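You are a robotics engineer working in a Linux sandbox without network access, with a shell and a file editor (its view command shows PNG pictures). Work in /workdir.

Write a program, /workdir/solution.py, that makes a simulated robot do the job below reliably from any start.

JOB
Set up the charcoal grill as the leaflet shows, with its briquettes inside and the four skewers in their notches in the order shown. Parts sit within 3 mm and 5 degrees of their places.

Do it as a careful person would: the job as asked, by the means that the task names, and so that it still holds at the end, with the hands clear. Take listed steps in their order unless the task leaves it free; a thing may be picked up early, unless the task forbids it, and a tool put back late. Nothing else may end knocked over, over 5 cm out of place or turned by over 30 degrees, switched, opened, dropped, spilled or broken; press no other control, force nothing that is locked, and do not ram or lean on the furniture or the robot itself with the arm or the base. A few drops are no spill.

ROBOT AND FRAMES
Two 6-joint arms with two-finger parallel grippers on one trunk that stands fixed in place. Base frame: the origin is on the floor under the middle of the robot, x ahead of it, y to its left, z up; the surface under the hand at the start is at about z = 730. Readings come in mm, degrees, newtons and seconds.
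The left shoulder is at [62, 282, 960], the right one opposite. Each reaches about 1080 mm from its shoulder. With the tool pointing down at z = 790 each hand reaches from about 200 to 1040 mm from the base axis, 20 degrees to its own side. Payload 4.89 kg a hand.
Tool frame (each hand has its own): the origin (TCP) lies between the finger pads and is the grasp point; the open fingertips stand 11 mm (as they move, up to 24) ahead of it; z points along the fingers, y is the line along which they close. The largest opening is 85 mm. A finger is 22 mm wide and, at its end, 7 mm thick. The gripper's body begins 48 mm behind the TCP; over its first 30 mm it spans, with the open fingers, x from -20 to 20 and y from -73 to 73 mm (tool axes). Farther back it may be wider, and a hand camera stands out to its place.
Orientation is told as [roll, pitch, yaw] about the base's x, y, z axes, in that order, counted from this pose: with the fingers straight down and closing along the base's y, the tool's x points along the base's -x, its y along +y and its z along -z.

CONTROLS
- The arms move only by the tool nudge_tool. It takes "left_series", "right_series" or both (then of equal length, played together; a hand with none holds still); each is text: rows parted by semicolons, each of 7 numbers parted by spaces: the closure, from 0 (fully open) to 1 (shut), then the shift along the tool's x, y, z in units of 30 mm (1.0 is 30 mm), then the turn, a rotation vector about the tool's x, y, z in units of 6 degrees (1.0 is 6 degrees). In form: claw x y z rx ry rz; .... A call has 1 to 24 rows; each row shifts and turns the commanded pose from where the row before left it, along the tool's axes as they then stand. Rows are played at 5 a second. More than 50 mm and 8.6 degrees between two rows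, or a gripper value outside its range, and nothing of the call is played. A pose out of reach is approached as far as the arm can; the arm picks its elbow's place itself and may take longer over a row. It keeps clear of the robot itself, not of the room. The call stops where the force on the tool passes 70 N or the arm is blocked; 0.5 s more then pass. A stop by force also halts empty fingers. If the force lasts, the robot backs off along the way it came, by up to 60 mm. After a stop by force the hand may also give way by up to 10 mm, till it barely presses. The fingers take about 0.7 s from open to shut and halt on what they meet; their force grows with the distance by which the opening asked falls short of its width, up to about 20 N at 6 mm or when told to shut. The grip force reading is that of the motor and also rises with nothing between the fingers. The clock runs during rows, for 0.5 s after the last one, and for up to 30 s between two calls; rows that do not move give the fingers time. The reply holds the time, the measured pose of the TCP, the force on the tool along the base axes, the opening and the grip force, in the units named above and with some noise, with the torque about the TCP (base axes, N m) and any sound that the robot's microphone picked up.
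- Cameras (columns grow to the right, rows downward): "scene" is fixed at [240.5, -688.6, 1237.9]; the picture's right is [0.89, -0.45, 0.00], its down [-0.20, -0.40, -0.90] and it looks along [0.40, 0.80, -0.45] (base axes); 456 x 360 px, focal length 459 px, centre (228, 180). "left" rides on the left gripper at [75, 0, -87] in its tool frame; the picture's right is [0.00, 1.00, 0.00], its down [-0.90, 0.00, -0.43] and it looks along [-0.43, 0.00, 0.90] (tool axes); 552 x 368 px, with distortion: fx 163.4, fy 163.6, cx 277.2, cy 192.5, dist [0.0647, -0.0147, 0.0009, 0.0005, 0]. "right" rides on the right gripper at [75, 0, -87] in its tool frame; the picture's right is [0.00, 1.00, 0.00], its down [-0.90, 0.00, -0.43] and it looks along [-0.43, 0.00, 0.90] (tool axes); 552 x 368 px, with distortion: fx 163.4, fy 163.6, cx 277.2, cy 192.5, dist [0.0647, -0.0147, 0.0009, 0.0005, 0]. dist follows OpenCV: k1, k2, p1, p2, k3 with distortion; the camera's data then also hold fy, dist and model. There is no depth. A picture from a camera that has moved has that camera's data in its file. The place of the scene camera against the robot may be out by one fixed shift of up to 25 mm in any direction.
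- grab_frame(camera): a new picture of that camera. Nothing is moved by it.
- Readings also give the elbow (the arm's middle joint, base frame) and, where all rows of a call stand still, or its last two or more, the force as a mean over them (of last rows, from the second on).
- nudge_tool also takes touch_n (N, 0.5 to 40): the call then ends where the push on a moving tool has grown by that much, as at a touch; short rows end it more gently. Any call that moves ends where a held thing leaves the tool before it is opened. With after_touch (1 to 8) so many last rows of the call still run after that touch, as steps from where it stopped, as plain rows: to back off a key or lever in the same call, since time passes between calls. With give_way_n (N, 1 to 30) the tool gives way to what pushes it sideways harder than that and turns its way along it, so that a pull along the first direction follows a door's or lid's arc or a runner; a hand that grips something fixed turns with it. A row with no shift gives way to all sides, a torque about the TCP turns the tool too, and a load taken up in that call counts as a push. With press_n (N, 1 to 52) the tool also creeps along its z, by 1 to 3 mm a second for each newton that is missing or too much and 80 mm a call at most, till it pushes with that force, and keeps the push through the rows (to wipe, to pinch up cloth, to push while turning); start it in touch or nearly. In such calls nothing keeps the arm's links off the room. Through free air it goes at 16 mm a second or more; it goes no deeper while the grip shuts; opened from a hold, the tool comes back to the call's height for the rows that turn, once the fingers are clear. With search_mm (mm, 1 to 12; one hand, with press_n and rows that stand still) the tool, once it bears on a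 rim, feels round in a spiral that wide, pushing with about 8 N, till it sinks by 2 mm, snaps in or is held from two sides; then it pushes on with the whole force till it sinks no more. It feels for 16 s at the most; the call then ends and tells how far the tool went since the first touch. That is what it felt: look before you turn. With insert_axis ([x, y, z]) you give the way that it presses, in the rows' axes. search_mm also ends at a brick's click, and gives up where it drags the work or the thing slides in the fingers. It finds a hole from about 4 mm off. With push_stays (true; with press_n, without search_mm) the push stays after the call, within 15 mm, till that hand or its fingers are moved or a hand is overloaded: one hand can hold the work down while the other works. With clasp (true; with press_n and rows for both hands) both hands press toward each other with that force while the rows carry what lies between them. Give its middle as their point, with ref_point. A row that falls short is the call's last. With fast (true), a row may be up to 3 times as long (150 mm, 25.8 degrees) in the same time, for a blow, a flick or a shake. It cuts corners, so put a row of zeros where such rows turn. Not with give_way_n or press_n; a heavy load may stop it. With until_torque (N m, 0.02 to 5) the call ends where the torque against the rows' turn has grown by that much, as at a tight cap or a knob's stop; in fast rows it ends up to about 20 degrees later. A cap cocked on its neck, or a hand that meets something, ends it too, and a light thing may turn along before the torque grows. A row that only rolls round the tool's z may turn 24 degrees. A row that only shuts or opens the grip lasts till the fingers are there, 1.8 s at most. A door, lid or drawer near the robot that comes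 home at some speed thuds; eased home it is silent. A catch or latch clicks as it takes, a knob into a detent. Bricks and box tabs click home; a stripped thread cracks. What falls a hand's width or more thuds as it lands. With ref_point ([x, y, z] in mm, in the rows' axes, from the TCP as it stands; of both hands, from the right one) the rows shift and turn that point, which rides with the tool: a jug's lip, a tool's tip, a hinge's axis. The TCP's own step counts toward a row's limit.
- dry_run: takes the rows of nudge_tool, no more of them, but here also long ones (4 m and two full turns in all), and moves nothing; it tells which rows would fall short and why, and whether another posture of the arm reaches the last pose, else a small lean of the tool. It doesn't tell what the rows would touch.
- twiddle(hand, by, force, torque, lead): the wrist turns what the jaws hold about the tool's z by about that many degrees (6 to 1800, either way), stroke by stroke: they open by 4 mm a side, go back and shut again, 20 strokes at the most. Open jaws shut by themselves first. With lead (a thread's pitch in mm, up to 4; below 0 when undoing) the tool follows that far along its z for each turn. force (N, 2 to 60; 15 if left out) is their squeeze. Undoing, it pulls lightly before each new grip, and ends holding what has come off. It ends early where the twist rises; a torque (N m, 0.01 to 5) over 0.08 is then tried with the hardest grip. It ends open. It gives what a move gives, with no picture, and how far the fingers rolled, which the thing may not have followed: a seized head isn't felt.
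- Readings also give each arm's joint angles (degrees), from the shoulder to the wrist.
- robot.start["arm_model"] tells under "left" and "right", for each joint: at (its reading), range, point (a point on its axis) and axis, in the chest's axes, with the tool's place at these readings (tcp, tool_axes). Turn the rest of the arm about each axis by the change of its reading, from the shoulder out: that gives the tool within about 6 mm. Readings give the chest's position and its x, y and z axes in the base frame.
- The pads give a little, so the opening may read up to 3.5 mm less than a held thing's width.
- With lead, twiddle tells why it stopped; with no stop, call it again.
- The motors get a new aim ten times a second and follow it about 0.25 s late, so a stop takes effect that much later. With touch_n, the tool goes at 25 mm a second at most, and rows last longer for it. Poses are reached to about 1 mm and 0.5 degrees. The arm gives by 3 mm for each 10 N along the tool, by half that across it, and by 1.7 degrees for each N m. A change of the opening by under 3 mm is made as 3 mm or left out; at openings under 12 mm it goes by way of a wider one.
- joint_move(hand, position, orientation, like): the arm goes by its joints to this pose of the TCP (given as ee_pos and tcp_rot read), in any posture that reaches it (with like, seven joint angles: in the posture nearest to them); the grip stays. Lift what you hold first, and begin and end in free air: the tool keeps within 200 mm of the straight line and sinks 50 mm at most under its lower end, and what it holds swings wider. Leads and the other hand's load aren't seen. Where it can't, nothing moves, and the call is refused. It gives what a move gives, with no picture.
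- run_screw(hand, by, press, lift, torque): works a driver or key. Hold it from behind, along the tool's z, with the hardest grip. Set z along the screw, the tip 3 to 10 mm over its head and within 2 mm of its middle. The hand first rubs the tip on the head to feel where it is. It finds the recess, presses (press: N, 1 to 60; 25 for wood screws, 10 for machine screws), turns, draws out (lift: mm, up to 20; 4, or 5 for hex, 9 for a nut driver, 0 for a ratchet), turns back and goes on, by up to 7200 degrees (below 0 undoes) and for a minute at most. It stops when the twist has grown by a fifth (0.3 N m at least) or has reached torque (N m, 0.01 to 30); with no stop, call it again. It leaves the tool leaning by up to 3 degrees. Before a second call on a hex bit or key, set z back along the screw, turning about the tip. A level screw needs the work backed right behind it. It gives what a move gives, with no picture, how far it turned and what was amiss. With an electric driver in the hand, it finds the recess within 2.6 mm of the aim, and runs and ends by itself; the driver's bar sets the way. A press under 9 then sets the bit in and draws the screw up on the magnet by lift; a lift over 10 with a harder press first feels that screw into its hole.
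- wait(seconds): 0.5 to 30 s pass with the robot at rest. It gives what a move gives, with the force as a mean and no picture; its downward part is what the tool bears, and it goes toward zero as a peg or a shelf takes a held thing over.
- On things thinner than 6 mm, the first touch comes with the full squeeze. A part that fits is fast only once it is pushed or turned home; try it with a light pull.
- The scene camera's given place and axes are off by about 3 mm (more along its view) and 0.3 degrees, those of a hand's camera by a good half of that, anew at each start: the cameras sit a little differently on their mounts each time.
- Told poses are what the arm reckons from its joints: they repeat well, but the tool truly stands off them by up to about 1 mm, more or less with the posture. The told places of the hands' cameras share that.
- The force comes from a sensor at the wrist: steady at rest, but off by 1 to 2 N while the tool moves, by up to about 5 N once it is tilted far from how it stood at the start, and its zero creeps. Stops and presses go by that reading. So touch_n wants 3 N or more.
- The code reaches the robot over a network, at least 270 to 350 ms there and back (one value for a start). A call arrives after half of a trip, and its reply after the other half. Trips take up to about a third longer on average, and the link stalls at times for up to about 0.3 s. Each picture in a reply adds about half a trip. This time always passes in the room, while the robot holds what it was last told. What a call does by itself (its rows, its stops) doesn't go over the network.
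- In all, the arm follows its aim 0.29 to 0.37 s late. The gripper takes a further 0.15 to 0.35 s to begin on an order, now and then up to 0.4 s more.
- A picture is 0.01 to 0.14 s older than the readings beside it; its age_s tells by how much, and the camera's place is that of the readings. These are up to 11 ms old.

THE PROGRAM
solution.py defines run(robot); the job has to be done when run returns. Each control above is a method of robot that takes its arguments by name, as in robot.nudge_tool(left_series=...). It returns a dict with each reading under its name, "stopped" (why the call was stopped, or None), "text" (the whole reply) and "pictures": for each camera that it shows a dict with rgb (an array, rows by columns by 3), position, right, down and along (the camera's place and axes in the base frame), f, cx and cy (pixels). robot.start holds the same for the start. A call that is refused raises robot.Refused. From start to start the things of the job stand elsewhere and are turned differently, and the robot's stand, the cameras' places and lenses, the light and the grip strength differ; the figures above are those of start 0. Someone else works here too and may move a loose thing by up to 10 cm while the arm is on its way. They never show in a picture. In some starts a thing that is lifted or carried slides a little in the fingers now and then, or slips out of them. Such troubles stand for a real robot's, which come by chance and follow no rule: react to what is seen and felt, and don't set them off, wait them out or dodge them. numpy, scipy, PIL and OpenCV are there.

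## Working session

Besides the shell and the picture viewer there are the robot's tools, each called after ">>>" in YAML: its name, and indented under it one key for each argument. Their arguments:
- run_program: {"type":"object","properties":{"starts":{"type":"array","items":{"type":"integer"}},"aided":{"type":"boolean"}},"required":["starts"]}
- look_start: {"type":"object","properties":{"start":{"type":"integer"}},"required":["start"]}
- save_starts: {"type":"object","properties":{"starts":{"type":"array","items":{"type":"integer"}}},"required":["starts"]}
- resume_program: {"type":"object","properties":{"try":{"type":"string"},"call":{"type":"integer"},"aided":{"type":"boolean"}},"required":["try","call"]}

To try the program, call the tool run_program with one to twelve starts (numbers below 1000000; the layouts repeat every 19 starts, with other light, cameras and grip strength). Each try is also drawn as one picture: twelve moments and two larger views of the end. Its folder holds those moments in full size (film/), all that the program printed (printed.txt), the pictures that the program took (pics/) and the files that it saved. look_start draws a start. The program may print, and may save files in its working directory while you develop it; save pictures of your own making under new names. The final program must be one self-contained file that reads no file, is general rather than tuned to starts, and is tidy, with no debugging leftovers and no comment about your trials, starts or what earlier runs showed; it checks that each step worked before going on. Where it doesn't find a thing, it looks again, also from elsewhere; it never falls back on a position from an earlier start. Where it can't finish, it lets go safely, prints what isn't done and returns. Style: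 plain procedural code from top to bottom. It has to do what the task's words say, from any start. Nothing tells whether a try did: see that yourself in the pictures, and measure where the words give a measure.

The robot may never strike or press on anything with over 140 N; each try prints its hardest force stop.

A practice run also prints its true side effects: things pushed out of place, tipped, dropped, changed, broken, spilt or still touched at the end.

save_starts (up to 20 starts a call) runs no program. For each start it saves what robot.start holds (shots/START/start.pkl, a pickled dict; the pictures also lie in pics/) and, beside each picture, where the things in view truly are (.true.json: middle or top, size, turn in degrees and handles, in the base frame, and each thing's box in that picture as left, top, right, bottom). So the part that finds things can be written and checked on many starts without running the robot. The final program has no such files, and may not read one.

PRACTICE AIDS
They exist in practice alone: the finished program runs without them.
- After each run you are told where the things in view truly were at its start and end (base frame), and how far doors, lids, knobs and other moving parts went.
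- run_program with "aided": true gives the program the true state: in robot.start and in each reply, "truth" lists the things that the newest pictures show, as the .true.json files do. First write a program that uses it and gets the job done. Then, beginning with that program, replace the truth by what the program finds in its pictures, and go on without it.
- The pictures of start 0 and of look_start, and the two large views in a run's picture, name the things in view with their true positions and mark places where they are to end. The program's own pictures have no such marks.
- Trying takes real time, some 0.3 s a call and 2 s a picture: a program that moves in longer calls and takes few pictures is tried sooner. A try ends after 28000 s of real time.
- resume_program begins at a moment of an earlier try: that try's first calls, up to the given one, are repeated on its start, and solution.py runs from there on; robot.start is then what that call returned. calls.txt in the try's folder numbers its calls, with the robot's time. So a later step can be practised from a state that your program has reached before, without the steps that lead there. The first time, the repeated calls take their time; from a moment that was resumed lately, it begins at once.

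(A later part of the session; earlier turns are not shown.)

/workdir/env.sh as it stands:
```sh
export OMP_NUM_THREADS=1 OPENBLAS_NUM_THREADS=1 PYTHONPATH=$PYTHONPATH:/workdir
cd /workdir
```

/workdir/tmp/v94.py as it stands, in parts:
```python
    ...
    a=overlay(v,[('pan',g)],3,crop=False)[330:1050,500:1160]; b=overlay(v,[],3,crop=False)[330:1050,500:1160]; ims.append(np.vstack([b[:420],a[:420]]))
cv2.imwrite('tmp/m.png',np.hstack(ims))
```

```bash
cd /workdir && . ./env.sh; cat src/f_motion.py; cat src/d_fit.py
```

```text
# ---------------------------------------------------------------- moving the arms

TRAVEL_HEIGHT = 128.0
# The units of a row of nudge_tool; the tool's x and z point the other way than those of a hand's frame.
ROW_UNITS = np.array([-30, 30, -30, -6, 6, -6])


def balls_along(start, end, radius, count):
    return np.c_[np.linspace(start, end, count), np.full(count, radius)]


@cache
def gripper_balls(opening):
    y, tip = opening / 2, -finger_reach(opening)
    finger = np.vstack([balls_along((x, y + 3.8, tip + 3.8), (x, y + 3.8, tip + 38), 4.0, 8)
                        for x in (-7.5, -2.5, 2.5, 7.5)]
                       + [balls_along((x, y + 7, tip + 18), (x, y + 8, tip + 38), 6.0, 4) for x in (-5, 5)]
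                       + [balls_along((x, y + 8, tip + 44), (x, y + 25, tip + 52), 8.0, 4) for x in (-7, 7)]
                       + [balls_along((x, y + 8, tip + 46), (x, 14, 78), 9.0, 5) for x in (-11, 11)]
                       + [balls_along((0, y + 22, tip + 58), (0, 55, 78), 15.0, 3)])
    body = np.vstack([balls_along((0, 0, 90), (0, 0, 190), 42.0, 5),
                      [[-75, 0, 90, 22], [-80, 0, 104, 32], [-50, 0, 110, 25], [42, 0, 110, 25]]])
    return np.vstack([finger, finger * [1, -1, 1, 1], body])


def hand_balls(frame, opening, load):
    """The hand at a pose, as balls. The load is given by its corners, in the hand's frame."""
    balls = np.vstack([gripper_balls(opening), np.c_[np.reshape(load, (-1, 3)), np.zeros(len(load))]])
    return np.c_[carried(frame, balls[:, :3]), balls[:, 3]]


def posture(hand, frame):
    """The arm with its elbow up: heading, roll of the last joint, distance from shoulder to wrist, links as balls."""
    side, up = SIDE[hand], frame[:3, 2]
    foot, wrist = np.array([60, 420 * side, 960]), frame[:3, 3] + 242 * up
    span = wrist - foot
    heading = np.arctan2(span[1], span[0]) + side * np.arcsin(min(134 / np.hypot(*span[:2]), 1))
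    ahead, left = np.array([np.cos(heading), np.sin(heading), 0]), np.array([-np.sin(heading), np.cos(heading), 0])
    link = unit(np.cross(left, up))
    bend = wrist - 100 * link
    forward, upward = (bend - foot) @ ahead, bend[2] - foot[2]
    stretch = np.hypot(forward, upward)
    rise = np.arctan2(upward, forward) + np.arccos(min((425 ** 2 + stretch ** 2 - 392 ** 2) / (850 * stretch), 1))
    elbow = foot + 425 * (np.cos(rise) * ahead + [0, 0, np.sin(rise)]) - 7 * side * left
    outer = bend + 127 * side * left
    links = np.vstack([balls_along(elbow, outer, 60.0, 7), balls_along(outer, bend, 58.0, 3),
                       balls_along(bend, wrist, 56.0, 3)])
    roll = np.arctan2(frame[:3, 0] @ np.cross(up, link), frame[:3, 0] @ link)
    return np.degrees(heading), np.degrees(roll), stretch, links


def parking(hand):
    return pose(345, min(state['table'][3] - 220, 480) if hand == 'left' else -400, 1080)


def room_solids(hand):
    """Table, side wall, back wall, the shelf on it, the counter to the right, the leaflet, and the other hand."""
    front, back, right, left = state['table']
    leaflets = [thing for thing in state['things'] if thing['name'] == 'leaflet']
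    parked = placed(parking('right' if hand == 'left' else 'left'), [box(-100, 45, -70, 70, -25, 300)])
    return [box(front, back, right, left, 0, TABLE), box(-500, back, left, left + 200, 0, 2000),
            box(back, back + 200, -1000, left, 0, 2000), box(front + 500, back, right + 130, left, 1235, 1265),
            box(front - 100, back, -1000, right, 0, 900), *solids_of(leaflets), *parked]


def freedom(hand, frame, opening, obstacles, load=()):
    """How much room the arm has at a pose, in mm at the fingers; negative if it can't be there."""
    _, roll, stretch, links = posture(hand, frame)
    limits = min((808 - stretch) / 4, (171 - abs(roll)) / 2)
    if limits < 0:
        return limits
    return min(limits, (clearance(links, obstacles) - 10) / 4, clearance(hand_balls(frame, opening, load), obstacles))


def travel_pose(frame, opening, load=()):
    """The pose, raised or lowered until the hand and its load pass over everything on the table."""
    balls, standing = hand_balls(frame, opening, load), others_than(state['held'] and state['held']['thing'])
    tops = [top_of(thing) + 18 for thing in standing if thing['name'] != 'leaflet']
    return raised(frame, max([TABLE + TRAVEL_HEIGHT, *tops]) - (balls[:, 2] - balls[:, 3]).min())


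def drawn_back(frame, height):
    """The hand's pose that much higher; over the first stretch the pads keep to their planes."""
    closing = frame[:3, 1]
    return pose(*min(height, 30) * unit([0, 0, 1] - closing[2] * closing)) @ raised(frame, max(height - 30, 0))


def coordinates(hand, frame):
    """Position, lean and turn of a pose; the turn is counted so that the last joint stays within its range."""
    axis = np.cross([0, 0, 1], frame[:3, 2])
    lean = unit(axis) * np.degrees(np.arctan2(np.linalg.norm(axis), frame[2, 2]))
    turn = yaw_of(nudged(np.eye(4), [0, 0, 0, *-lean]) @ frame)
    heading, roll = posture(hand, frame)[:2]
    return np.r_[frame[:3, 3], lean[:2], turn + 360 * round((heading + roll - turn) / 360)]


def pose_at(values):
    return nudged(pose(*values[:3]), [0, 0, 0, *values[3:5], 0]) @ pose(yaw=values[5])


def path(first, last, step=42.0):
    """Poses between two sets of coordinates, one for each row, starting and ending gently."""
    span = last - first
    shift, turn = np.linalg.norm(span[:3]), np.linalg.norm(span[3:5]) + abs(span[5])
    count = int(np.ceil(1.3 * max(shift / step, turn / 8, 0.5)))
    shares = np.arange(1, count + 1) / count
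    return [pose_at(first + span * share) for share in shares - 0.045 * np.sin(2 * np.pi * shares)]


def read_pose(hand):
    roll, pitch, yaw = state['reply'][hand + '_tcp_rot']
    return pose(*state['reply'][hand + '_ee_pos'], yaw, pitch, roll)


def width(hand):
    return state['reply'][hand + '_grip_width']


def holding(plan):
    return max(plan['across'] - 6, plan['squeeze'] + 0.9) < width(plan['hand']) < plan['across'] + 3


def play(hand, frames, still=2, **options):
    """Takes the hand through the poses, one a row. Returns why it stopped short, or None."""
    closure = 1 - state['opening'][hand] / FULL_OPENING
    frames = frames + [[state['aim'][hand], *frames][-1]] * still
    for first in range(0, len(frames), 24):
        aims = frames[first:first + 24]
        changes = [change_between(a, b) for a, b in zip([state['aim'][hand], *aims], aims)]
        rows = [' '.join('%.5f' % value for value in (closure, *change / ROW_UNITS)) for change in changes]
        state['reply'] = state['robot'].nudge_tool(**{hand + '_series': '; '.join(rows)}, **options)
        stopped = state['reply']['stopped']
        if not stopped and np.any(np.abs(change_between(aims[-1], read_pose(hand))) > [15, 15, 15, 5, 5, 5]):
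            stopped = 'fell short'
        slipped = state['held'] and ('left the tool' in (stopped or '') or not holding(state['held']))
        state['aim'][hand] = read_pose(hand) if stopped else aims[-1]
        if slipped:
            raise Slipped
        if stopped:
            return stopped
    return None


def move(hand, goal, step=42.0, **options):
    return play(hand, path(coordinates(hand, state['aim'][hand]), coordinates(hand, goal), step), **options)


def set_opening(hand, opening):
    state['opening'][hand] = opening
    if play(hand, [], still=4):
        play(hand, [], still=4)


def open_space(hand):
    """A place over the table where the arm is free to turn."""
    _, _, right, left = state['table']
    return np.array([520, min(300, left - 330) if hand == 'left' else max(-150, right + 250)])


def travel(hand, goal, load=()):
    """Goes to the goal over the things on the table, by the way that leaves enough room."""
    first, last = coordinates(hand, state['aim'][hand]), coordinates(hand, goal)
    safe = max(travel_pose(frame, width(hand), load)[2, 3] for frame in [state['aim'][hand], *path(first, last)])
    start, end = (np.r_[each[:2], max(each[2], safe), each[3:]] for each in (first, last))
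    middle, obstacles, best, best_room = open_space(hand), room_solids(hand), None, -np.inf
    turn_first, turn_last = [np.r_[start[:3], end[3:]]], [np.r_[end[:3], start[3:]]]
    for way in ([], turn_first, turn_last, [np.r_[middle, start[2:]], np.r_[middle, end[2:]]]):
        stops = [first, start, *way, end, last]
        frames = [frame for a, b in zip(stops, stops[1:]) if np.abs(b - a).max() > 0.01 for frame in path(a, b)]
        room = min((freedom(hand, frame, width(hand), obstacles, load) for frame in frames), default=0)
        if room > best_room + 0.5:
            best, best_room = frames, room
        if room > 8:
            break
    if best_room < -8:
        raise Trouble('the %s arm finds no free way' % hand)
    if play(hand, best):
        raise Trouble('the %s arm was stopped on its way' % hand)


def look(hand):
    picture = state['robot'].grab_frame(camera=hand)['pictures'][hand]
    state['aim'][hand] = told_camera(picture) @ inverse(state['told mount'][hand])
    return make_view(hand, picture, state['aim'][hand], width(hand))


def look_from(hand, goal):
    """A picture from the pose, or from as near to it as the arm has room."""
    nearer = (pose(*share * (open_space(hand) - goal[:2, 3])) @ goal for share in np.linspace(0, 1, 21))
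    obstacles = room_solids(hand)
    travel(hand, next((frame for frame in nearer if freedom(hand, frame, width(hand), obstacles) > 2), goal))
    return look(hand)


def told_camera(picture):
    camera, axes = pose(*picture['position']), np.transpose([picture['right'], picture['down'], picture['along']])
    camera[:3, :3] = Rotation.from_matrix(axes).as_matrix()
    return camera


def take_turn(hand):
    """Parks the other arm, high and out of the way."""
    for other in SIDE:
        if other != hand and state['parked'] != other:
            travel(other, parking(other))
            state['parked'] = other


# ---------------------------------------------------------------- fitting a model's edges to pictures

def visible_edges(solids, eye, spacing, blockers=()):
    """Points of the outlines and sharp edges seen from the eye, about spacing (radians) apart.

    With them come their directions, and on which side they are brighter where that is known.
    """
    starts, ends, shades = [np.zeros((0, 3))], [np.zeros((0, 3))], [np.zeros(0)]
    for each in solids:
        planes, (a, b, f, g) = each['planes'], each['edges'].T
        front = planes[:, :3] @ eye + planes[:, 3] > 0
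        sharp = (planes[f, :3] * planes[g, :3]).sum(1) < 0.45
        shown = (front[f] != front[g]) | (front[f] & sharp)
        starts.append(each['corners'][a[shown]])
        ends.append(each['corners'][b[shown]])
        inner_side = np.sign(np.cross(ends[-1] - eye, starts[-1] - eye) @ (each['corners'].mean(0) - eye))
        shades.append(each['shade'] * inner_side)
    starts, ends = np.vstack(starts), np.vstack(ends)
    shares = np.r_[0, np.cumsum(np.linalg.norm(unit(starts - eye) - unit(ends - eye), axis=1) / spacing + 1e-9)]
    edge, along = np.divmod(np.interp(np.arange(0.5, shares[-1]), shares, np.arange(len(shares))), 1)
    edge = edge.astype(int)
    points = starts[edge] + along[:, None] * (ends - starts)[edge]
    clear = first_hit([*solids, *blockers], eye, unit(points - eye)) > np.linalg.norm(points - eye, axis=1) - 0.4
    return points[clear], unit(ends - starts)[edge[clear]], np.concatenate(shades)[edge[clear]]


def edge_profiles(view, to_camera, points, directions, shades, offsets):
    """For edge points: how they shift across the edge with the model's pose, and the picture's contrast at offsets."""
    lens = view['lens']
    pixels = project(lens, carried(to_camera, points))
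    along = unit(project(lens, carried(to_camera, points + 0.1 * directions)) - pixels)
    across = along[:, ::-1] * [1, -1]
    moved = [project(lens, carried(nudged(to_camera, 0.02 * step), points)) for step in np.eye(6)]
    shifts = np.stack([((each - pixels) * across).sum(1) / 0.02 for each in moved], 1)
    lines = pixels[:, None] + offsets[None, :, None] * across[:, None]
    contrast = sum(sign * sample(view['image'], lines + side * along[:, None] + 0.6 * sign * across[:, None])
                   for side in (-1, 0, 1) for sign in (1, -1))
    expected = contrast.sum(2) * shades[:, None] >= 0
    return shifts, expected * np.linalg.norm(contrast, axis=2) / 6.24 / (1.5 + view['grain'])


def align(shifts, contrast, offsets, slack, centre, widely):
    """The change of pose that brings the edge points onto the strongest contrast, and the share that finds some."""
    rows, step = np.arange(len(shifts)), offsets[1] - offsets[0]
    strength = contrast ** 2 / (1 + contrast ** 2)
    inner = contrast[:, 1:-1]
    peak = (inner >= contrast[:, :-2]) & (inner > contrast[:, 2:]) & (inner > 0.7)
    bend = np.minimum(contrast[:, :-2] - 2 * inner + contrast[:, 2:], -1e-6)
    peak_at = offsets[1:-1] + step * np.clip(0.5 * (contrast[:, :-2] - contrast[:, 2:]) / bend, -0.5, 0.5)
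    scaled = shifts * slack
    leverage = (scaled @ inverse(scaled.T @ scaled + 0.02 * len(rows) * np.eye(6)) * scaled).sum(1)
    importance = 0.4 / len(rows) + 0.6 * leverage / leverage.sum()
    change = np.zeros(6)
    if widely:
        ridges = (peak * (0.7 * strength[:, 1:-1] + 0.3 * inner / (inner + 5))).astype(np.float32)
        random = np.random.default_rng(0)
        for share in (1.0, 0.35, 0.12):
            blur = max(0.7, np.median(np.abs(shifts) @ slack) * share / 6) / step
            reach = np.arange(-int(2 * blur), int(2 * blur) + 1)
            hills = np.max([np.roll(ridges, k, 1) * np.exp(-0.5 * (k / blur) ** 2) for k in reach], 0)
            trials = np.vstack([change, change + share * slack * random.uniform(-1, 1, (1200, 6))])
            columns = np.clip(np.rint((trials @ shifts.T - offsets[1]) / step).astype(int), 0, hills.shape[1] - 1)
            scores = hills[rows, columns] @ importance - 0.01 * (((trials - centre) / slack) ** 2).sum(1)
            change = trials[scores.argmax()]
    for blur in (1.2, 0.8, 0.6, 0.5, 0.5, 0.5):
        misses = peak_at - (shifts @ change)[:, None]
        merit = peak * strength[:, 1:-1] * np.sqrt(inner) / (1 + (misses / blur) ** 2)
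        nearest = merit.argmax(1)
        miss = misses[rows, nearest]
        weight = (peak * strength[:, 1:-1])[rows, nearest] / (1 + (miss / blur) ** 2) ** 2
        weighted = shifts.T * weight * min(2.0, 600 / len(rows))
        change = change + np.linalg.solve(weighted @ shifts + np.diag(slack ** -2.0),
                                          weighted @ miss + (centre - change) / slack ** 2)
    return change, importance @ (peak[rows, nearest] & (np.abs(miss) < 0.9))


def fit_edges(edges_seen, guess, views, slack):
    """Fits a pose, within about the slack (three shifts, three turns, in its own axes), to the views.

    edges_seen(frame, eye) gives what visible_edges does. Returns the pose and the share of edges found,
    which counts for less where few are in view.
    """
    frame, slack = guess, np.array(slack, float)
    for widely in (True, False):
        tracks = []
        for view in views:
            to_camera = inverse(view['camera']) @ frame
            points, directions, shades = edges_seen(frame, inverse(to_camera)[:3, 3])
            pixels = project(view['lens'], carried(to_camera, points))
            shown = sample(view['free'], pixels[None])[0] > 0.9 if len(points) else []
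            if np.sum(shown) >= 8:
                tracks.append((view, to_camera, points[shown], directions[shown], shades[shown]))
        if not tracks:
            return guess, 0.0
        probe = np.vstack([edge_profiles(*track, np.zeros(1))[0] for track in tracks])
        reach = min(45, np.percentile(np.linalg.norm(probe * slack, axis=1), 90)) + 3 if widely else 3
        offsets = np.arange(-reach, reach + 0.1, 0.4)
        shifts, contrast = map(np.vstack, zip(*[edge_profiles(*track, offsets) for track in tracks]))
        change, found = align(shifts, contrast, offsets, slack, change_between(frame, guess), widely)
        frame = nudged(frame, change)
    return frame, found * min(len(shifts) / 40, 1)


def fit(name, guess, views, slack, blockers=(), pivot=np.eye(4), fittings=()):
    """Fits a thing, with any further solids on it, to the views. The slack counts in the pivot, a frame on it."""
    def edges_seen(frame, eye):
        return visible_edges(solids, eye, 0.012 * np.sqrt(len(views)), placed(inverse(frame), blockers))

    results = []
    for roll in KINDS[name]['rolls']:
        solids = placed(inverse(pivot) @ roll, [*KINDS[name]['solids'], *fittings])
        results.append(fit_edges(edges_seen, guess @ pivot, views, slack))
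    frame, found = max(results, key=lambda result: result[1])
    return frame @ inverse(pivot), found


def colour_share(name, frame, views, blockers=()):
    """How much of what should show the thing in the views has its colour."""
    model, shares = KINDS[name], []
    for view in views:
        to_model = inverse(frame) @ view['camera']
        eye, rays = to_model[:3, 3], view['rays'] @ to_model[:3, :3].T
        widest = (unit(model['corners'] - eye) @ unit(-eye)).min()
        near = (rays @ unit(-eye) > widest) & (view['free'][::2, ::2] > 0.9)
        depth = first_hit(model['solids'], eye, rays[near])
        hit = np.isfinite(depth)
        shown = depth[hit] < first_hit(placed(inverse(frame), blockers), eye, rays[near][hit])
        shares.extend(likeness(model, view['tones'][::2, ::2][near][hit][shown]))
    return np.mean(shares) if len(shares) > 5 else 0.0


def mottling(frame, views, blockers):
    """On how much of a briquette's plain back the views show edges across it, as the bars of a bare grate do."""
    points = np.array([[x, y, 11.7 + z] for x, z, _ in ring(0, 0, 12, 0, 18) for y in range(-18, 19, 2)])
    solids, contrasts = [*KINDS['briquette']['solids'], *placed(inverse(frame), blockers)], []
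    for view in views:
        to_camera = inverse(view['camera']) @ frame
        eye = inverse(to_camera)[:3, 3]
        rays = unit(points - eye)
        shown = first_hit(solids, eye, rays) > np.linalg.norm(points - eye, axis=1) - 3
        shown &= sample(view['free'], pixels_of(view, carried(frame, [points])))[0] > 0.9
        across = unit(np.cross(rays, [0, 1, 0]))
        contrasts.extend(edge_profiles(view, to_camera, points, across, np.zeros(len(points)), np.zeros(1))[1][shown])
    return np.mean(np.greater(contrasts, 0.7)) if contrasts else 0.0


def calibrate_camera(views):
    """The camera's mount, from where the fully open fingers show in its pictures."""
    edges = np.vstack([GRIPPER_EDGES, GRIPPER_EDGES * [1, -1, 1]])
    edges = carried(inverse(CAMERA_MOUNT), edges)
    points = np.vstack([edges[:, 0] + share * (edges[:, 1] - edges[:, 0]) for share in np.arange(0.05, 1, 0.1)])
    directions = np.tile(unit(edges[:, 1] - edges[:, 0]), (10, 1))
    bare = [dict(view, camera=np.eye(4), free=np.ones_like(view['free']), grain=view['grain'] - 0.7) for view in views]
    offset, found = fit_edges(lambda frame, eye: (points, directions, np.zeros(len(points))), np.eye(4), bare,
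                              [5, 5, 9, 0.2, 0.2, 0.2])
    return CAMERA_MOUNT @ inverse(offset), found
```

```bash
cd /workdir && . ./env.sh; cat > tmp/strip.py <<'EOF'
import sys,glob,cv2,numpy as np
rows=[]
for spec in sys.argv[1:]:
    d,ks=spec.split(':'); t=[]
    for k in ks.split(','):
        f=glob.glob('runs/%s/pics/%03d_*.png'%(d,int(k)))[0]
        im=np.uint8(255*(cv2.imread(f)[20:300,156:396]/255.)**0.7); im=cv2.resize(im,(312,364),interpolation=cv2.INTER_CUBIC)
        cv2.putText(im,'%s:%s'%(d[-4:],k),(4,18),0,0.6,(0,255,255),2); t.append(im)
    rows.append(np.hstack(t))
w=max(r.shape[1] for r in rows)
cv2.imwrite('tmp/m.png',np.vstack([np.pad(r,((0,0),(0,w-r.shape[1]),(0,0))) for r in rows]))
EOF
python tmp/strip.py 041_start1110:257,259,262,291,293,296 041_start1110:325,327,330,358,360,363 041_start1110:230,232,235,384,386,389; sed -n 240,275p runs/041_start1110/calls.txt | cut -c1-200
```

```text
240 533.4 s grab_frame
241 548.5 s nudge_tool
242 551.8 s nudge_tool
243 552.1 s grab_frame
244 554.1 s nudge_tool
245 554.4 s grab_frame
246 556.0 s nudge_tool
247 559.7 s nudge_tool
248 562.0 s nudge_tool
249 564.0 s nudge_tool
250 566.4 s nudge_tool
251 566.7 s grab_frame
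252 571.3 s nudge_tool
253 571.6 s grab_frame
254 573.1 s nudge_tool
255 575.9 s nudge_tool
256 576.2 s grab_frame
257 581.2 s nudge_tool
258 586.9 s nudge_tool
259 589.8 s nudge_tool
260 591.9 s nudge_tool
261 593.8 s nudge_tool
262 595.7 s nudge_tool
263 597.9 s nudge_tool
264 602.8 s nudge_tool
265 603.1 s grab_frame
266 608.6 s nudge_tool
267 609.0 s grab_frame
268 614.3 s nudge_tool
269 614.7 s grab_frame
270 620.0 s nudge_tool
271 620.3 s grab_frame
272 635.5 s nudge_tool
273 638.8 s nudge_tool
274 639.1 s grab_frame
275 641.0 s nudge_tool
```

View /workdir/tmp/m.png

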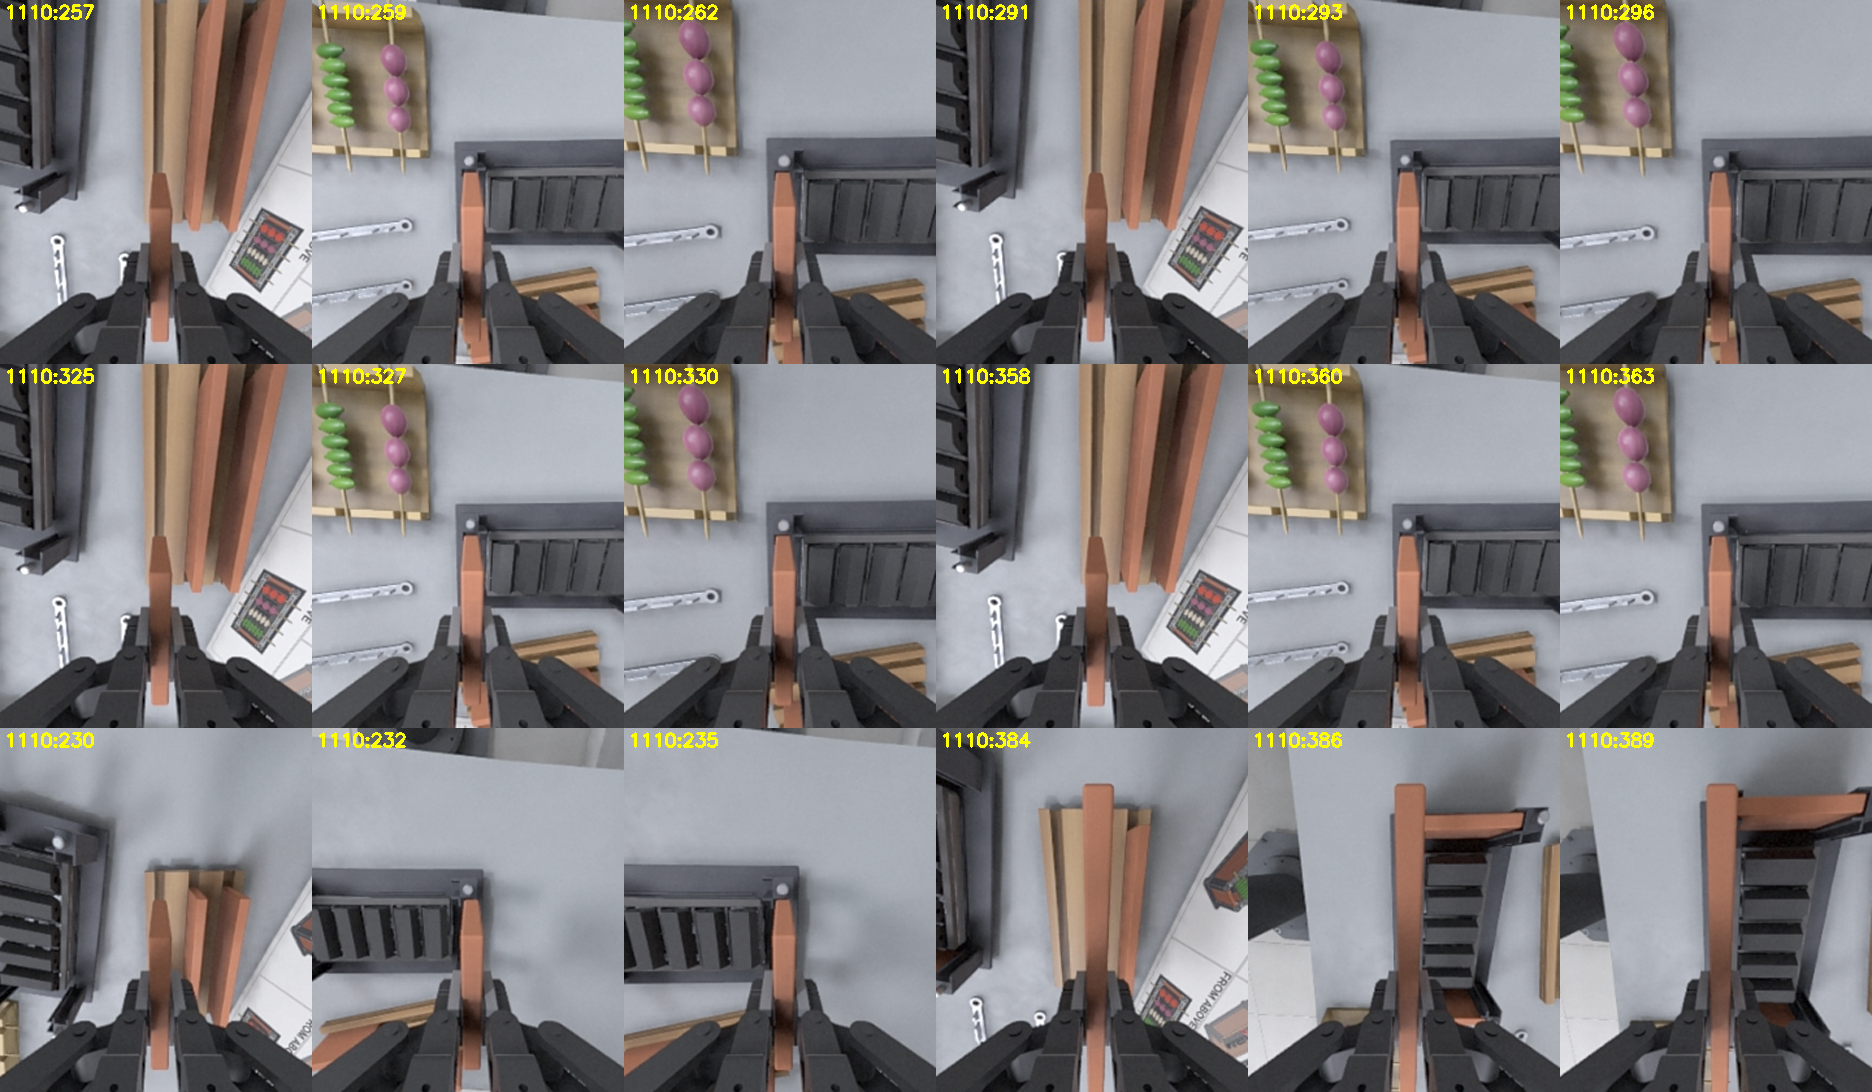

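```bash
cd /workdir && . ./env.sh; cat src/g_task.py; cat src/h_plan.py; cat dev/harness.py | head -120
```

```text
# ---------------------------------------------------------------- learning the room

def measure_table():
    """Calibrates both cameras and finds the table's front edge and the wall at its left."""
    views = []
    for hand in SIDE:
        first = state['robot'].start['pictures'][hand]
        _, y, z = state['aim'][hand][:3, 3]
        own = [make_view(hand, first, state['aim'][hand], width(hand))]
        move(hand, pose(500, y, max(z, 1020)))
        own.append(look(hand))
        state['mount'][hand], found = calibrate_camera(own)
        state['white'][hand] = np.mean([view['table'][1:] for view in own], 0)
        if found < 0.7:
            raise Trouble('the %s camera does not show its fingers' % hand)
        views += [dict(view, camera=view['where'] @ state['mount'][hand]) for view in own]
    xs, ys = np.arange(200, 760, CELL), np.arange(-200, 900, CELL)
    edges = plan_view(views, (200, 760, -200, 900), TABLE, KINDS['pan'])[..., 0]
    front = farthest_line(xs, np.percentile(edges[ys < 500], 25, axis=0))
    left = farthest_line(ys, np.percentile(-edges[:, xs > front + 20], 30, axis=1) * (ys > 450))
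    state['table'] = front, front + TABLE_DEPTH, left - TABLE_WIDTH, left


def farthest_line(positions, strengths):
    if strengths.max() < 0.15:
        raise Trouble('the edges of the table do not show')
    last = np.flatnonzero(strengths > 0.6 * strengths.max())[-1]
    return positions[np.argmax(strengths * (np.abs(positions - positions[last]) < 10))]


def survey(shift=0.0):
    """Pictures of the whole table."""
    front, _, _, left = state['table']
    views = []
    for hand, lanes in (('right', (left - 790, left - 590)), ('left', (left - 400, left - 195))):
        take_turn(hand)
        for lane, order in zip(lanes, (1, -1)):
            for x, pitch in [(130, 0), (280, 0), (415, -15)][::order]:
                views.append(look_from(hand, pose(front + x - shift, lane - shift, 920, pitch=pitch)))
    return views


def whole_table():
    front, _, right, left = state['table']
    return front + 15, front + 620, right + 20, left - 20


def find_everything():
    wanted = [name for name, count in COUNTS.items() for _ in range(count)]
    for shift in (0, 60):
        views = survey(shift)
        for name in list(wanted):
            frame = find(name, views, whole_table(), state['things'])
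            if frame is not None:
                wanted.remove(name)
                members = {'full rack': [('rack', np.eye(4))] + WALL_SLOTS, 'leaflet foot': [('leaflet', np.eye(4))]}
                state['things'] += [{'name': member, 'pose': frame @ offset, 'rest': usual_rest(member), 'place': None,
                                     'fallen': False, 'misses': 0, 'tries': 0, 'failed grips': []}
                                    for member, offset in members.get(name, [(name, np.eye(4))])]
        if not wanted:
            return
    raise Trouble('not found: ' + ', '.join(wanted))


def the(name):
    return next(thing for thing in state['things'] if thing['name'] == name)


def others_than(*left_out):
    return [thing for thing in state['things'] if not any(thing is each for each in left_out)]


# ---------------------------------------------------------------- planning a grasp

def grasp(frame, across, opening, cost=0, squeeze=0, tips=(0,)):
    """A way to hold a part. The frame's y is the closing line, and the fingertips reach down to its origin.

    across: the part's width there; opening: that of the fingers on the way in; squeeze: the one asked to grip it;
    tips: sideways leans that the part follows when it is gripped.
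    """
    return {'frame': frame, 'across': across, 'opening': opening, 'cost': cost, 'squeeze': squeeze, 'tips': tips}


def food_grasps(across, squeeze, opening, roll=0, cost=0):
    """A skewer is held by its middle piece, and gently: a full squeeze can break its stick."""
    return [grasp(pose(roll=roll) @ pose(z=depth), across, opening, cost + more, squeeze)
            for depth, more in ((-7.5, 0), (-5, 2))]


def wall_grasps(half):
    """By its faces from above or from an end, or across its height from a side."""
    tips, stations = (0, -14, 14), (0, 20 - half, half - 20)
    return ([grasp(pose(z=41), 10, 24)] + [grasp(pose(x, 0, 49), 10, 24, 4 + abs(x) / 20, tips=tips) for x in stations]
            + [grasp(pose(x, 0, 61), 10, 17, 9 + abs(x) / 20, tips=tips) for x in stations]
            + [grasp(pose(end * (half - 24), 0, 35, pitch=90 * end), 10, 24, 3, tips=tips) for end in (1, -1)]
            + [grasp(pose(x, depth * side, 35, roll=90 * side), 70, 78, 6 - depth + abs(x) / 20)
               for x, side, depth in product(stations, (1, -1), (3.6, -0.5))])


GRASPS = {
    'pan': [grasp(pose(z=7), 76, 85)],
    'grate': [grasp(pose(z=7.5), 74.8, 85), grasp(pose(z=11.8, yaw=90), 34, 50, 3)],
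    'briquette': [grasp(pose(z=6.8), 56, 72), grasp(pose(z=3.5, yaw=90), 27, 43, 1)],
    'short wall': wall_grasps(41.5)
                  + [grasp(pose(0, 3.6 * side, z, roll=90 * side) @ pose(yaw=90), 83, 85, 3 + abs(z - 35) / 10)
                     for z, side in product((35, 18, 52), (1, -1))],
    'long wall': wall_grasps(91.5),
    'rail': [grasp(pose(z=8), 3.8, 22, tips=(0, -8, 8, -14, 14))]
            + [grasp(pose(0, -2.9 * side, 2.9, roll=90 * side), 5.8, 18, 2) for side in (1, -1)],
    'tomato': food_grasps(27.5, 22, 42),
    'shallot': food_grasps(23, 17.5, 38),
    'garlic': food_grasps(26, 20.3, 34),
    'pepper': food_grasps(34, 29, 41, roll=23) + food_grasps(34, 29, 46, cost=6),
}
# For each kind: its places in the base's frame, the height above them at which it first comes near its guides,
# and the height from which on it may be let go.
PLACES = {
    'pan': ([pose(0, 0, 20)], 4.6, 1.9),
    'grate': ([pose(0, 0, 31.8)], 6.5, 1.9),
    'briquette': ([pose(x * 31.3, 0, 42.2) for x in (-2, 2, -1, 1, 0)], 9.8, 4.2),
    'short wall': ([pose(x, 0, 20, 90) for x in (-100.1, 100.1)], 70.3, 12),
    'long wall': ([pose(0, y, 20) for y in (-50, 50)], 70.3, 12),
    'rail': ([pose(0, y, 90.3) for y in (-50, 50)], 13.0, 2.8),
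    **{name: ([pose(66 - 44 * index, 0, 98.3, -90)], 12.2, 4.5) for index, name in enumerate(SKEWERS)},
}
STEEPEST = 58


def grips(name):
    """The hand's poses on a part: for each grasp both ways round, and with leans about the closing line."""
    for each in GRASPS[name]:
        back = pose(z=finger_reach(each['across']) - 4)
        for turn, lean, tip in product((0, 180), range(-56, 57, 8), each['tips']):
            pinch = each['frame'] @ pose(0, 0, 4 + 11 * abs(np.sin(np.radians(lean))) + abs(tip) / 10, turn, lean)
            yield dict(each, take=pinch @ pose(roll=tip) @ back, hold=pinch @ back, pinch=pinch,
                       cost=each['cost'] + abs(tip) / 4, release=min(each['across'] + 10, each['opening']),
                       load=carried(inverse(pinch @ back), KINDS[name]['corners']))


def room_at(hand, frame, opening, things, load=()):
    """The least room on the way down to a pose."""
    obstacles = room_solids(hand) + solids_of(neighbours(things, frame, 450))
    top = travel_pose(frame, opening, load)[2, 3] - frame[2, 3]
    room = np.inf
    for height in (0, top, *np.arange(12, top, 25)):
        room = min(room, freedom(hand, drawn_back(frame, height), opening, obstacles))
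        if room < 0:
            break
    return room


def ways_to_take(thing, others):
    """The grips, each with its hand, for which the others leave room where the thing lies; the easiest first.

    A part that lies on its side may be righted in any way that leaves its looks unchanged.
    A grip that has failed more than once counts as harder.
    """
    name, options = thing['name'], []
    flips = KINDS[name]['flips'] if tilt_of(thing['pose']) > 60 else [np.eye(4)]
    for hand, flip, grip in product(SIDE, flips, grips(name)):
        take = flip @ grip['take']
        pick = thing['pose'] @ take
        if tilt_of(pick) < STEEPEST:
            _, roll, stretch, _ = posture(hand, pick)
            cost = grip['cost'] + tilt_of(pick) / 16 + stretch / 400 + 0.4 * (hand == state['parked']) + abs(roll) / 300
            cost += 3 * max(sum(difference(take, failed) < 10 for failed in thing['failed grips']) - 1, 0)
            options.append(dict(grip, take=take, flip=flip, thing=thing, hand=hand, roll=roll, cost=cost))
    for plan in sorted(options, key=lambda option: option['cost']):
        room = room_at(plan['hand'], thing['pose'] @ plan['take'], plan['opening'], others + [thing])
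        if room > 0.4:
            yield dict(plan, cost=plan['cost'] + 4 / room, least=plan['cost'])


def plan_transfer(plans, targets):
    """The best of the ways to take a thing, with the one of the targets to which it brings it, or None."""
    best = None
    for plan in plans:
        if best and plan['least'] >= best['cost']:
            break
        hand, others = plan['hand'], others_than(plan['thing'])
        for index, target in enumerate(targets):
            put = target @ plan['hold']
            cost = plan['cost'] + tilt_of(put) / 16 + index / 200
            if tilt_of(put) > STEEPEST or best and cost >= best['cost']:
                continue
            room = min(room_at(hand, put, plan[opening], others, plan['load']) for opening in ('across', 'release'))
            cost += abs(posture(hand, put)[1] - plan['roll']) / 200 + 2 / max(room, 0.5)
            if room > 0.5 and (not best or cost < best['cost']):
                best = dict(plan, target=target, cost=cost)
    return best


def free_spots(thing, rest, keep_off=()):
    """Poses on the bare table where the thing can be put down to be taken anew: for each yaw some of the roomiest."""
    front, _, right, left = state['table']
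    obstacles, shunned, spots = hulls_of(others_than(thing)), hulls_of(keep_off), []
    for yaw in range(0, 360, 45):
        skin, ranked = skin_of(thing['name'], pose(yaw=yaw) @ rest)[::8], []
        for x, y in product(np.arange(front + 70, front + 430, 30), np.arange(right + 170, left - 170, 30)):
            balls = skin + [x, y, 0, 0]
            room = min(clearance(balls, obstacles), clearance(balls, shunned) - 65, balls[:, 0].min() - front - 20)
            if room > 20:
                ranked.append((np.linalg.norm([x, y] - thing['pose'][:2, 3]) / 10 - min(room, 100), x, y))
        spots += [(rank, x, y, yaw) for rank, x, y in sorted(ranked)[:12:3]]
    return [pose(x, y, 0, yaw) @ rest for _, x, y, yaw in sorted(spots)]


def way_stations(name):
    """The attitudes in which a part may be put down on the table, the best first. A tipped rail falls onto its foot."""
    tipped = [pose(z=TABLE + 6.6, roll=42), pose(z=TABLE + 6.6, roll=-42)] if name == 'rail' else []
    on_other_end = [KINDS[name]['rests'][1] @ pose(yaw=180)] if 'wall' in name else []
    rests = KINDS[name]['rests']
    return [rests[0], *tipped, *on_other_end, *rests[1:]]


def plan_relay(thing, plans, rests, keep_off=()):
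    """The plan for putting a part down on the bare table, in the first of the attitudes that can be had, or None."""
    for rest in rests if plans else []:
        plan = plan_transfer(plans, free_spots(thing, rest, keep_off))
        if plan:
            return dict(plan, place=None)
    return None


def plan_anew(thing, others):
    return plan_relay(thing, list(ways_to_take(thing, others)), way_stations(thing['name']))


def plan_drag(thing, others):
    """The plan for pulling a part, with the shut fingertips on its back, to where it can be taken, or None."""
    above = middle_of(thing['name'], thing['pose']) + [0, 0, 200]
    back = above - [0, 0, min(first_hit(solids_of([thing]), above, np.array([[0, 0, -1]]))[0], 200)]
    skin, obstacles = skin_of(thing['name'], thing['pose']), solids_of(neighbours(others, thing['pose'], 400))
    least, yaw = min(clearance(skin, obstacles), 0) - 2, yaw_of(thing['pose'])
    touches = [(hand, pose(*back, yaw + turn, lean) @ pose(z=finger_reach(0)))
               for lean, hand, turn in product((0, 12, -12, 24, -24), SIDE, range(0, 360, 30))]
    touches = [(hand, touch) for hand, touch in touches if room_at(hand, touch, 0, others) > 2]
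    for length, turn in product((25, 50, 90, 140), np.arange(0, 360, 22.5)) if touches else []:
        steps = carried(pose(yaw=yaw + turn), np.linspace((0, 0, 0), (length, 0, 0), length // 8))
        if (on_table((skin[:, :3] + back) / 2 + steps[-1])
                and all(clearance(skin + [*step, 0], obstacles) > least for step in steps)
                and any(ways_to_take(dict(thing, pose=pose(*0.7 * steps[-1]) @ thing['pose']), others))):
            for hand, touch in touches:
                if all(room_at(hand, pose(*step) @ touch, 0, others) > 2 for step in steps[::-1]):
                    return {'thing': thing, 'hand': hand, 'touch': touch, 'pull': pose(*steps[-1])}
    return None


def gap_between(thing, other):
    return clearance(skin_of(thing['name'], thing['pose']), hulls_of([other]))


def plan_setback(thing, loose):
    """The plan for a part that can't go straight to its place: onto the bare table, if need be after its neighbours."""
    gaps = [gap_between(thing, other) for other in loose]
    near = [loose[index] for index in np.argsort(gaps) if gaps[index] < 80 and loose[index] is not thing][:3]
    for planner, count in product((plan_anew, plan_drag), range(len(near) + 1)):
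        plan = planner(thing, others_than(thing, *near[:count]))
        if plan and count:
            other = near[count - 1]
            ways = list(ways_to_take(other, others_than(other)))
            plan = plan_relay(other, ways, KINDS[other['name']]['rests'][:1], [thing])
        if plan:
            return plan
    raise Trouble('the %s cannot be reached' % thing['name'])


def next_move(name):
    """The plan for a loose part of a kind. Parts of other kinds that have fallen onto the base are cleared first."""
    base = the('base')
    loose = [thing for thing in state['things'] if thing['name'] in PLACES and thing['place'] is None]
    for thing in loose:
        if thing['name'] != name and thing['fallen'] and gap_between(thing, base) < 0:
            return plan_setback(thing, loose)
    wanted = sorted((thing for thing in loose if thing['name'] == name),
                    key=lambda thing: (not thing['fallen'], np.linalg.norm(thing['pose'][:2, 3] - base['pose'][:2, 3])))
    targets = [base['pose'] @ place for place in free_places(name)]
    for thing in wanted[:1] if wanted[0]['fallen'] else wanted:
        plan = plan_transfer(ways_to_take(thing, others_than(thing)), targets)
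        if plan:
            return dict(plan, place=inverse(base['pose']) @ plan['target'])
    return plan_setback(wanted[0], loose)

# ======== development harness
import pickle as _pk, traceback as _tb, time as _tm, re as _re
import warnings as _w; _w.filterwarnings('ignore', 'Gimbal')
np.set_printoptions(precision=1, suppress=True, linewidth=200)
_LOG, _TXT = [], []
_NAMES = {'grill base':'base','ash pan':'pan','fire grate':'grate','charcoal briquette':'briquette','long clay wall':'long wall','short clay wall':'short wall','notched rail':'rail','tomato skewer':'tomato','shallot skewer':'shallot','garlic skewer':'garlic','chilli skewer':'pepper'}
def _say(*a): _TXT.append('[%d %.0fs] ' % (len(_LOG), state.get('reply', {}).get('time_s', 0)) + _re.sub(r'\[ +', '[', _re.sub(r'(?<=\S) +', ' ', ' '.join(str(x) for x in a))))
def _p(f): return np.r_[f[:3, 3], Rotation.from_matrix(f[:3, :3]).as_euler('xyz', degrees=True)]
def _true(name, frame):
    T = [t for t in (state.get('_truth') or []) if _NAMES.get(t['name']) == name]
    if not T: return ''
    c = KINDS[name]['corners']; c = carried(frame, (c.min(0) + c.max(0)) / 2); t = min(T, key=lambda t: np.linalg.norm(t['centre'] - c))
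    return 'ERR %s %.1f tilt %s/%.1f' % ((c - t['centre']) @ frame[:3, :3], (yaw_of(frame) - t['yaw'] - 90 * (name in SKEWERS) + 90) % 180 - 90, t['tilt'], np.degrees(np.arccos(min(1, abs(frame[2, 2])))))
class _Recorder:
    def __init__(self, robot): self.r = robot; self.start = robot.start; self.Refused = robot.Refused
    def __getattr__(self, method):
        def call(**kw):
            r = getattr(self.r, method)(**kw); _LOG.append((method, kw, _pack(r)))
            if method == 'grab_frame': state['_truth'] = r.get('truth')
            else:
                h = 'left' if 'left_series' in kw else 'right'; o = {k: v for k, v in kw.items() if 'series' not in k}
                extra = [l for l in r['text'].split('\n') if not _re.match('time_s|left|right|chest|stopped', l)]
                if r['stopped'] or extra:
                    _say('   call', h, o, r[h + '_ee_pos'], 'F', r[h + '_force'], 'w', r[h + '_grip_width'], _re.sub(r'stopped in row (\d+).*as much as was asked.*', r'TOUCH \1', r['stopped'] or ''), extra or '')
            return r
        return call
def _pack(r):
    r = dict(r); r['pictures'] = {k: dict(p, rgb=cv2.imencode('.png', p['rgb'])[1]) for k, p in (r.get('pictures') or {}).items()}; return r
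def _wrap(name, before=None, after=None):
    f = globals().get(name)
    if f is None: return
    def g(*a, **k):
        if before: before(*a, **k)
        r = f(*a, **k)
        if after: after(r, *a, **k)
        return r
    globals()[name] = g
_HELD, _STATES, _DROP = [], [], {}
def _held(r, plan, v):
    t = plan['thing']; v = dict(v, hand=plan['hand'])
    _say('  HELD', t['name'], r, 'd', change_between(plan['taken'], plan['held']), 'w', width(v['hand']), 'F', state['reply'][v['hand'] + '_grasp_force'], 'nominal', _true(t['name'], v['where'] @ plan['taken']))
    _HELD.append(dict(k=len(_LOG), name=t['name'], taken=plan['taken'], pinch=plan['pinch'], held=plan['held']))
def _snap(tag, **k):
    _STATES.append(dict(k, tag=tag, k=len(_LOG), state=_pk.dumps({a: b for a, b in state.items() if a not in ('robot', 'reply', '_truth')})))
def _idx(t): return [t is e for e in state['things']].index(True)
def _hooks():
    _wrap('measure_table', None, lambda r: _say('table', np.array(state['table']), *[change_between(CAMERA_MOUNT, m) for m in state['mount'].values()]))
    _wrap('find', None, lambda r, n, *a, **k: _say('find', n, None if r is None else _p(r)))
    _wrap('take_stock', lambda t, *a, **k: (_say('!! TAKE STOCK', t['name'], _p(t['pose'])), _snap('stock', index=_idx(t))),
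          lambda r, t, *a, **k: (_say('!! STOCK ->', t['name'], _p(t['pose']), _true(t['name'], t['pose'])), _snap('stocked', index=_idx(t))))
    _wrap('locate', lambda t, *a: _say(' locate', t['name'], _p(t['pose']), 'placed' * (t['place'] is not None)), lambda r, t, *a: _say(' LOCATED', t['name'], '%.2f' % r, _p(t['pose']), 'placed' * (t['place'] is not None), _true(t['name'], t['pose'])))
    _wrap('next_move', lambda n: _snap('move', name=n), lambda r, n: _say('==== plan DRAG RELAY', n, _p(r['thing']['pose']), r['hand'], _p(r['touch']), r['pull'][:2, 3]) if 'pull' in r else _say('==== plan', r['thing']['name'], _p(r['thing']['pose']), r['hand'], 'across', r['across'], 'tilts %.0f %.0f' % (tilt_of(r['thing']['pose'] @ r['take']), tilt_of(r['target'] @ r['hold'])), 'to', _p(r['target']) if r['place'] is None else _p(r['place'])[[0, 1, 5]], 'RELAY' if r['place'] is None else '', '%.1f' % r['cost']))
    _wrap('judge', None, lambda r, n, g, V, *a, **k: state['table'] and len(_STATES) and _say('  judge%d' % len(V), n, 'd', change_between(g, r[0]), '%.2f %.2f' % r[1:3], _true(n, r[0]), _p(r[0]) if len(V) > 1 else ''))
    _wrap('fit', None, lambda r, n, g, V, *a, **k: (V[0]['camera'] is V[0]['mount'] or 'fittings' in k) and _say('    fit', n, 'd', change_between(g, r[0]), '%.2f' % r[1], _true(n, (np.eye(4) if 'fittings' in k else V[0]['where']) @ r[0])))
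    _wrap('sight_in_hand', None, _held)
    _wrap('look', lambda h: state.update(_aim=state['aim'][h]), lambda r, h: _say(' look', h, _p(r['where']), 'vs aim', change_between(state['_aim'], r['where'])))
    _wrap('play', None, lambda r, *a, **k: r == 'fell short' and _say('!! FELL SHORT'))
    for n in ('pick_up', 'insert', 'set_down'): _wrap(n, None, lambda r, *a, n=n: _say(' %s ->' % n, r))
    _wrap('let_go', lambda plan: _say(' let go at', _p(inverse(the('base')['pose']) @ read_pose(plan['hand']) @ plan['held']), 'F', state['reply'][plan['hand'] + '_force']))
def _inject(groups, chance):
    """Opens the fingers at a random row of a carry, to imitate a slip."""
    rng = np.random.default_rng(int(sum(abs(v) for h in SIDE for v in state['reply'][h + '_ee_pos']) * 10)); names = groups[rng.integers(len(groups))]
    _say('INJECT on', names); robot = state['robot']; nudge = robot.nudge_tool
    def arm(plan):
        t = plan['thing']; _DROP.clear()
        if t['name'] in names and not t.get('dropped') and rng.random() < chance.get(t['name'], 0.7): t['dropped'] = True; _DROP.update(call=rng.choice(_CALLS))
    _wrap('carry_out', arm)
    def nudge_tool(**kw):
        key = [k for k in kw if 'series' in k][0]; rows = [r.split() for r in kw[key].split(';')]
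        moving = [i for i, r in enumerate(rows) if max(abs(float(v)) for v in r[1:]) > 0.1]
        if not (_DROP and state['held'] and len(moving) > 2): return nudge(**kw)
        _DROP['call'] -= 1
        if _DROP['call'] >= 0: return nudge(**kw)
        at = rng.choice(moving); rows = (rows + [['0'] * 7] * 3)[:min(at + 3, 24)]; h = key.split('_')[0]
        for r in rows[max(at - 1, 0):]: r[0] = '%.3f' % max(0, 1 - (width(h) + 12) / 85)
        _DROP.clear(); r = nudge(**dict(kw, **{key: '; '.join(' '.join(r) for r in rows)})); _say('!! DROPPED', state['held']['thing']['name'], 'row', at, r[h + '_ee_pos'])
        return dict(r, stopped='the held thing left the tool')
    robot.nudge_tool = nudge_tool
def _keep_going():
    inner = assemble
    def outer():
        if _INJECT: _inject(*_INJECT)
        try: return inner()
        except Trouble as e: _say('!! TROUBLE', e); raise
    globals()['assemble'] = outer
_core_run, _INJECT, _RESUME, _CALLS = run, None, None, [0, 1, 2, 2, 2, 2, 3, 3]
def _resume(robot):
    state.update(_pk.loads(_RESUME['state']), robot=robot, reply=robot.start if 'left_ee_pos' in robot.start else _RESUME['reply'])
    try:
        if _RESUME['tag'] == 'stock': take_stock(state['things'][_RESUME['index']])
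        assemble()
    except Trouble as e: print('Not done', e)
def run(robot):
    _hooks(); _keep_going(); t = _tm.time()
    try: (_resume if _RESUME else _core_run)(_Recorder(robot))
    except Exception: _say(_tb.format_exc()); print(_tb.format_exc()[-600:])
    _say('real time %.0f cpu %.0f' % (_tm.time() - t, _tm.process_time()))
    _pk.dump(dict(start=_pack(robot.start), log=_LOG, held=_HELD, states=_STATES), open('log.pkl', 'wb')); open('log.txt', 'w').write('\n'.join(_TXT) + '\n')
```

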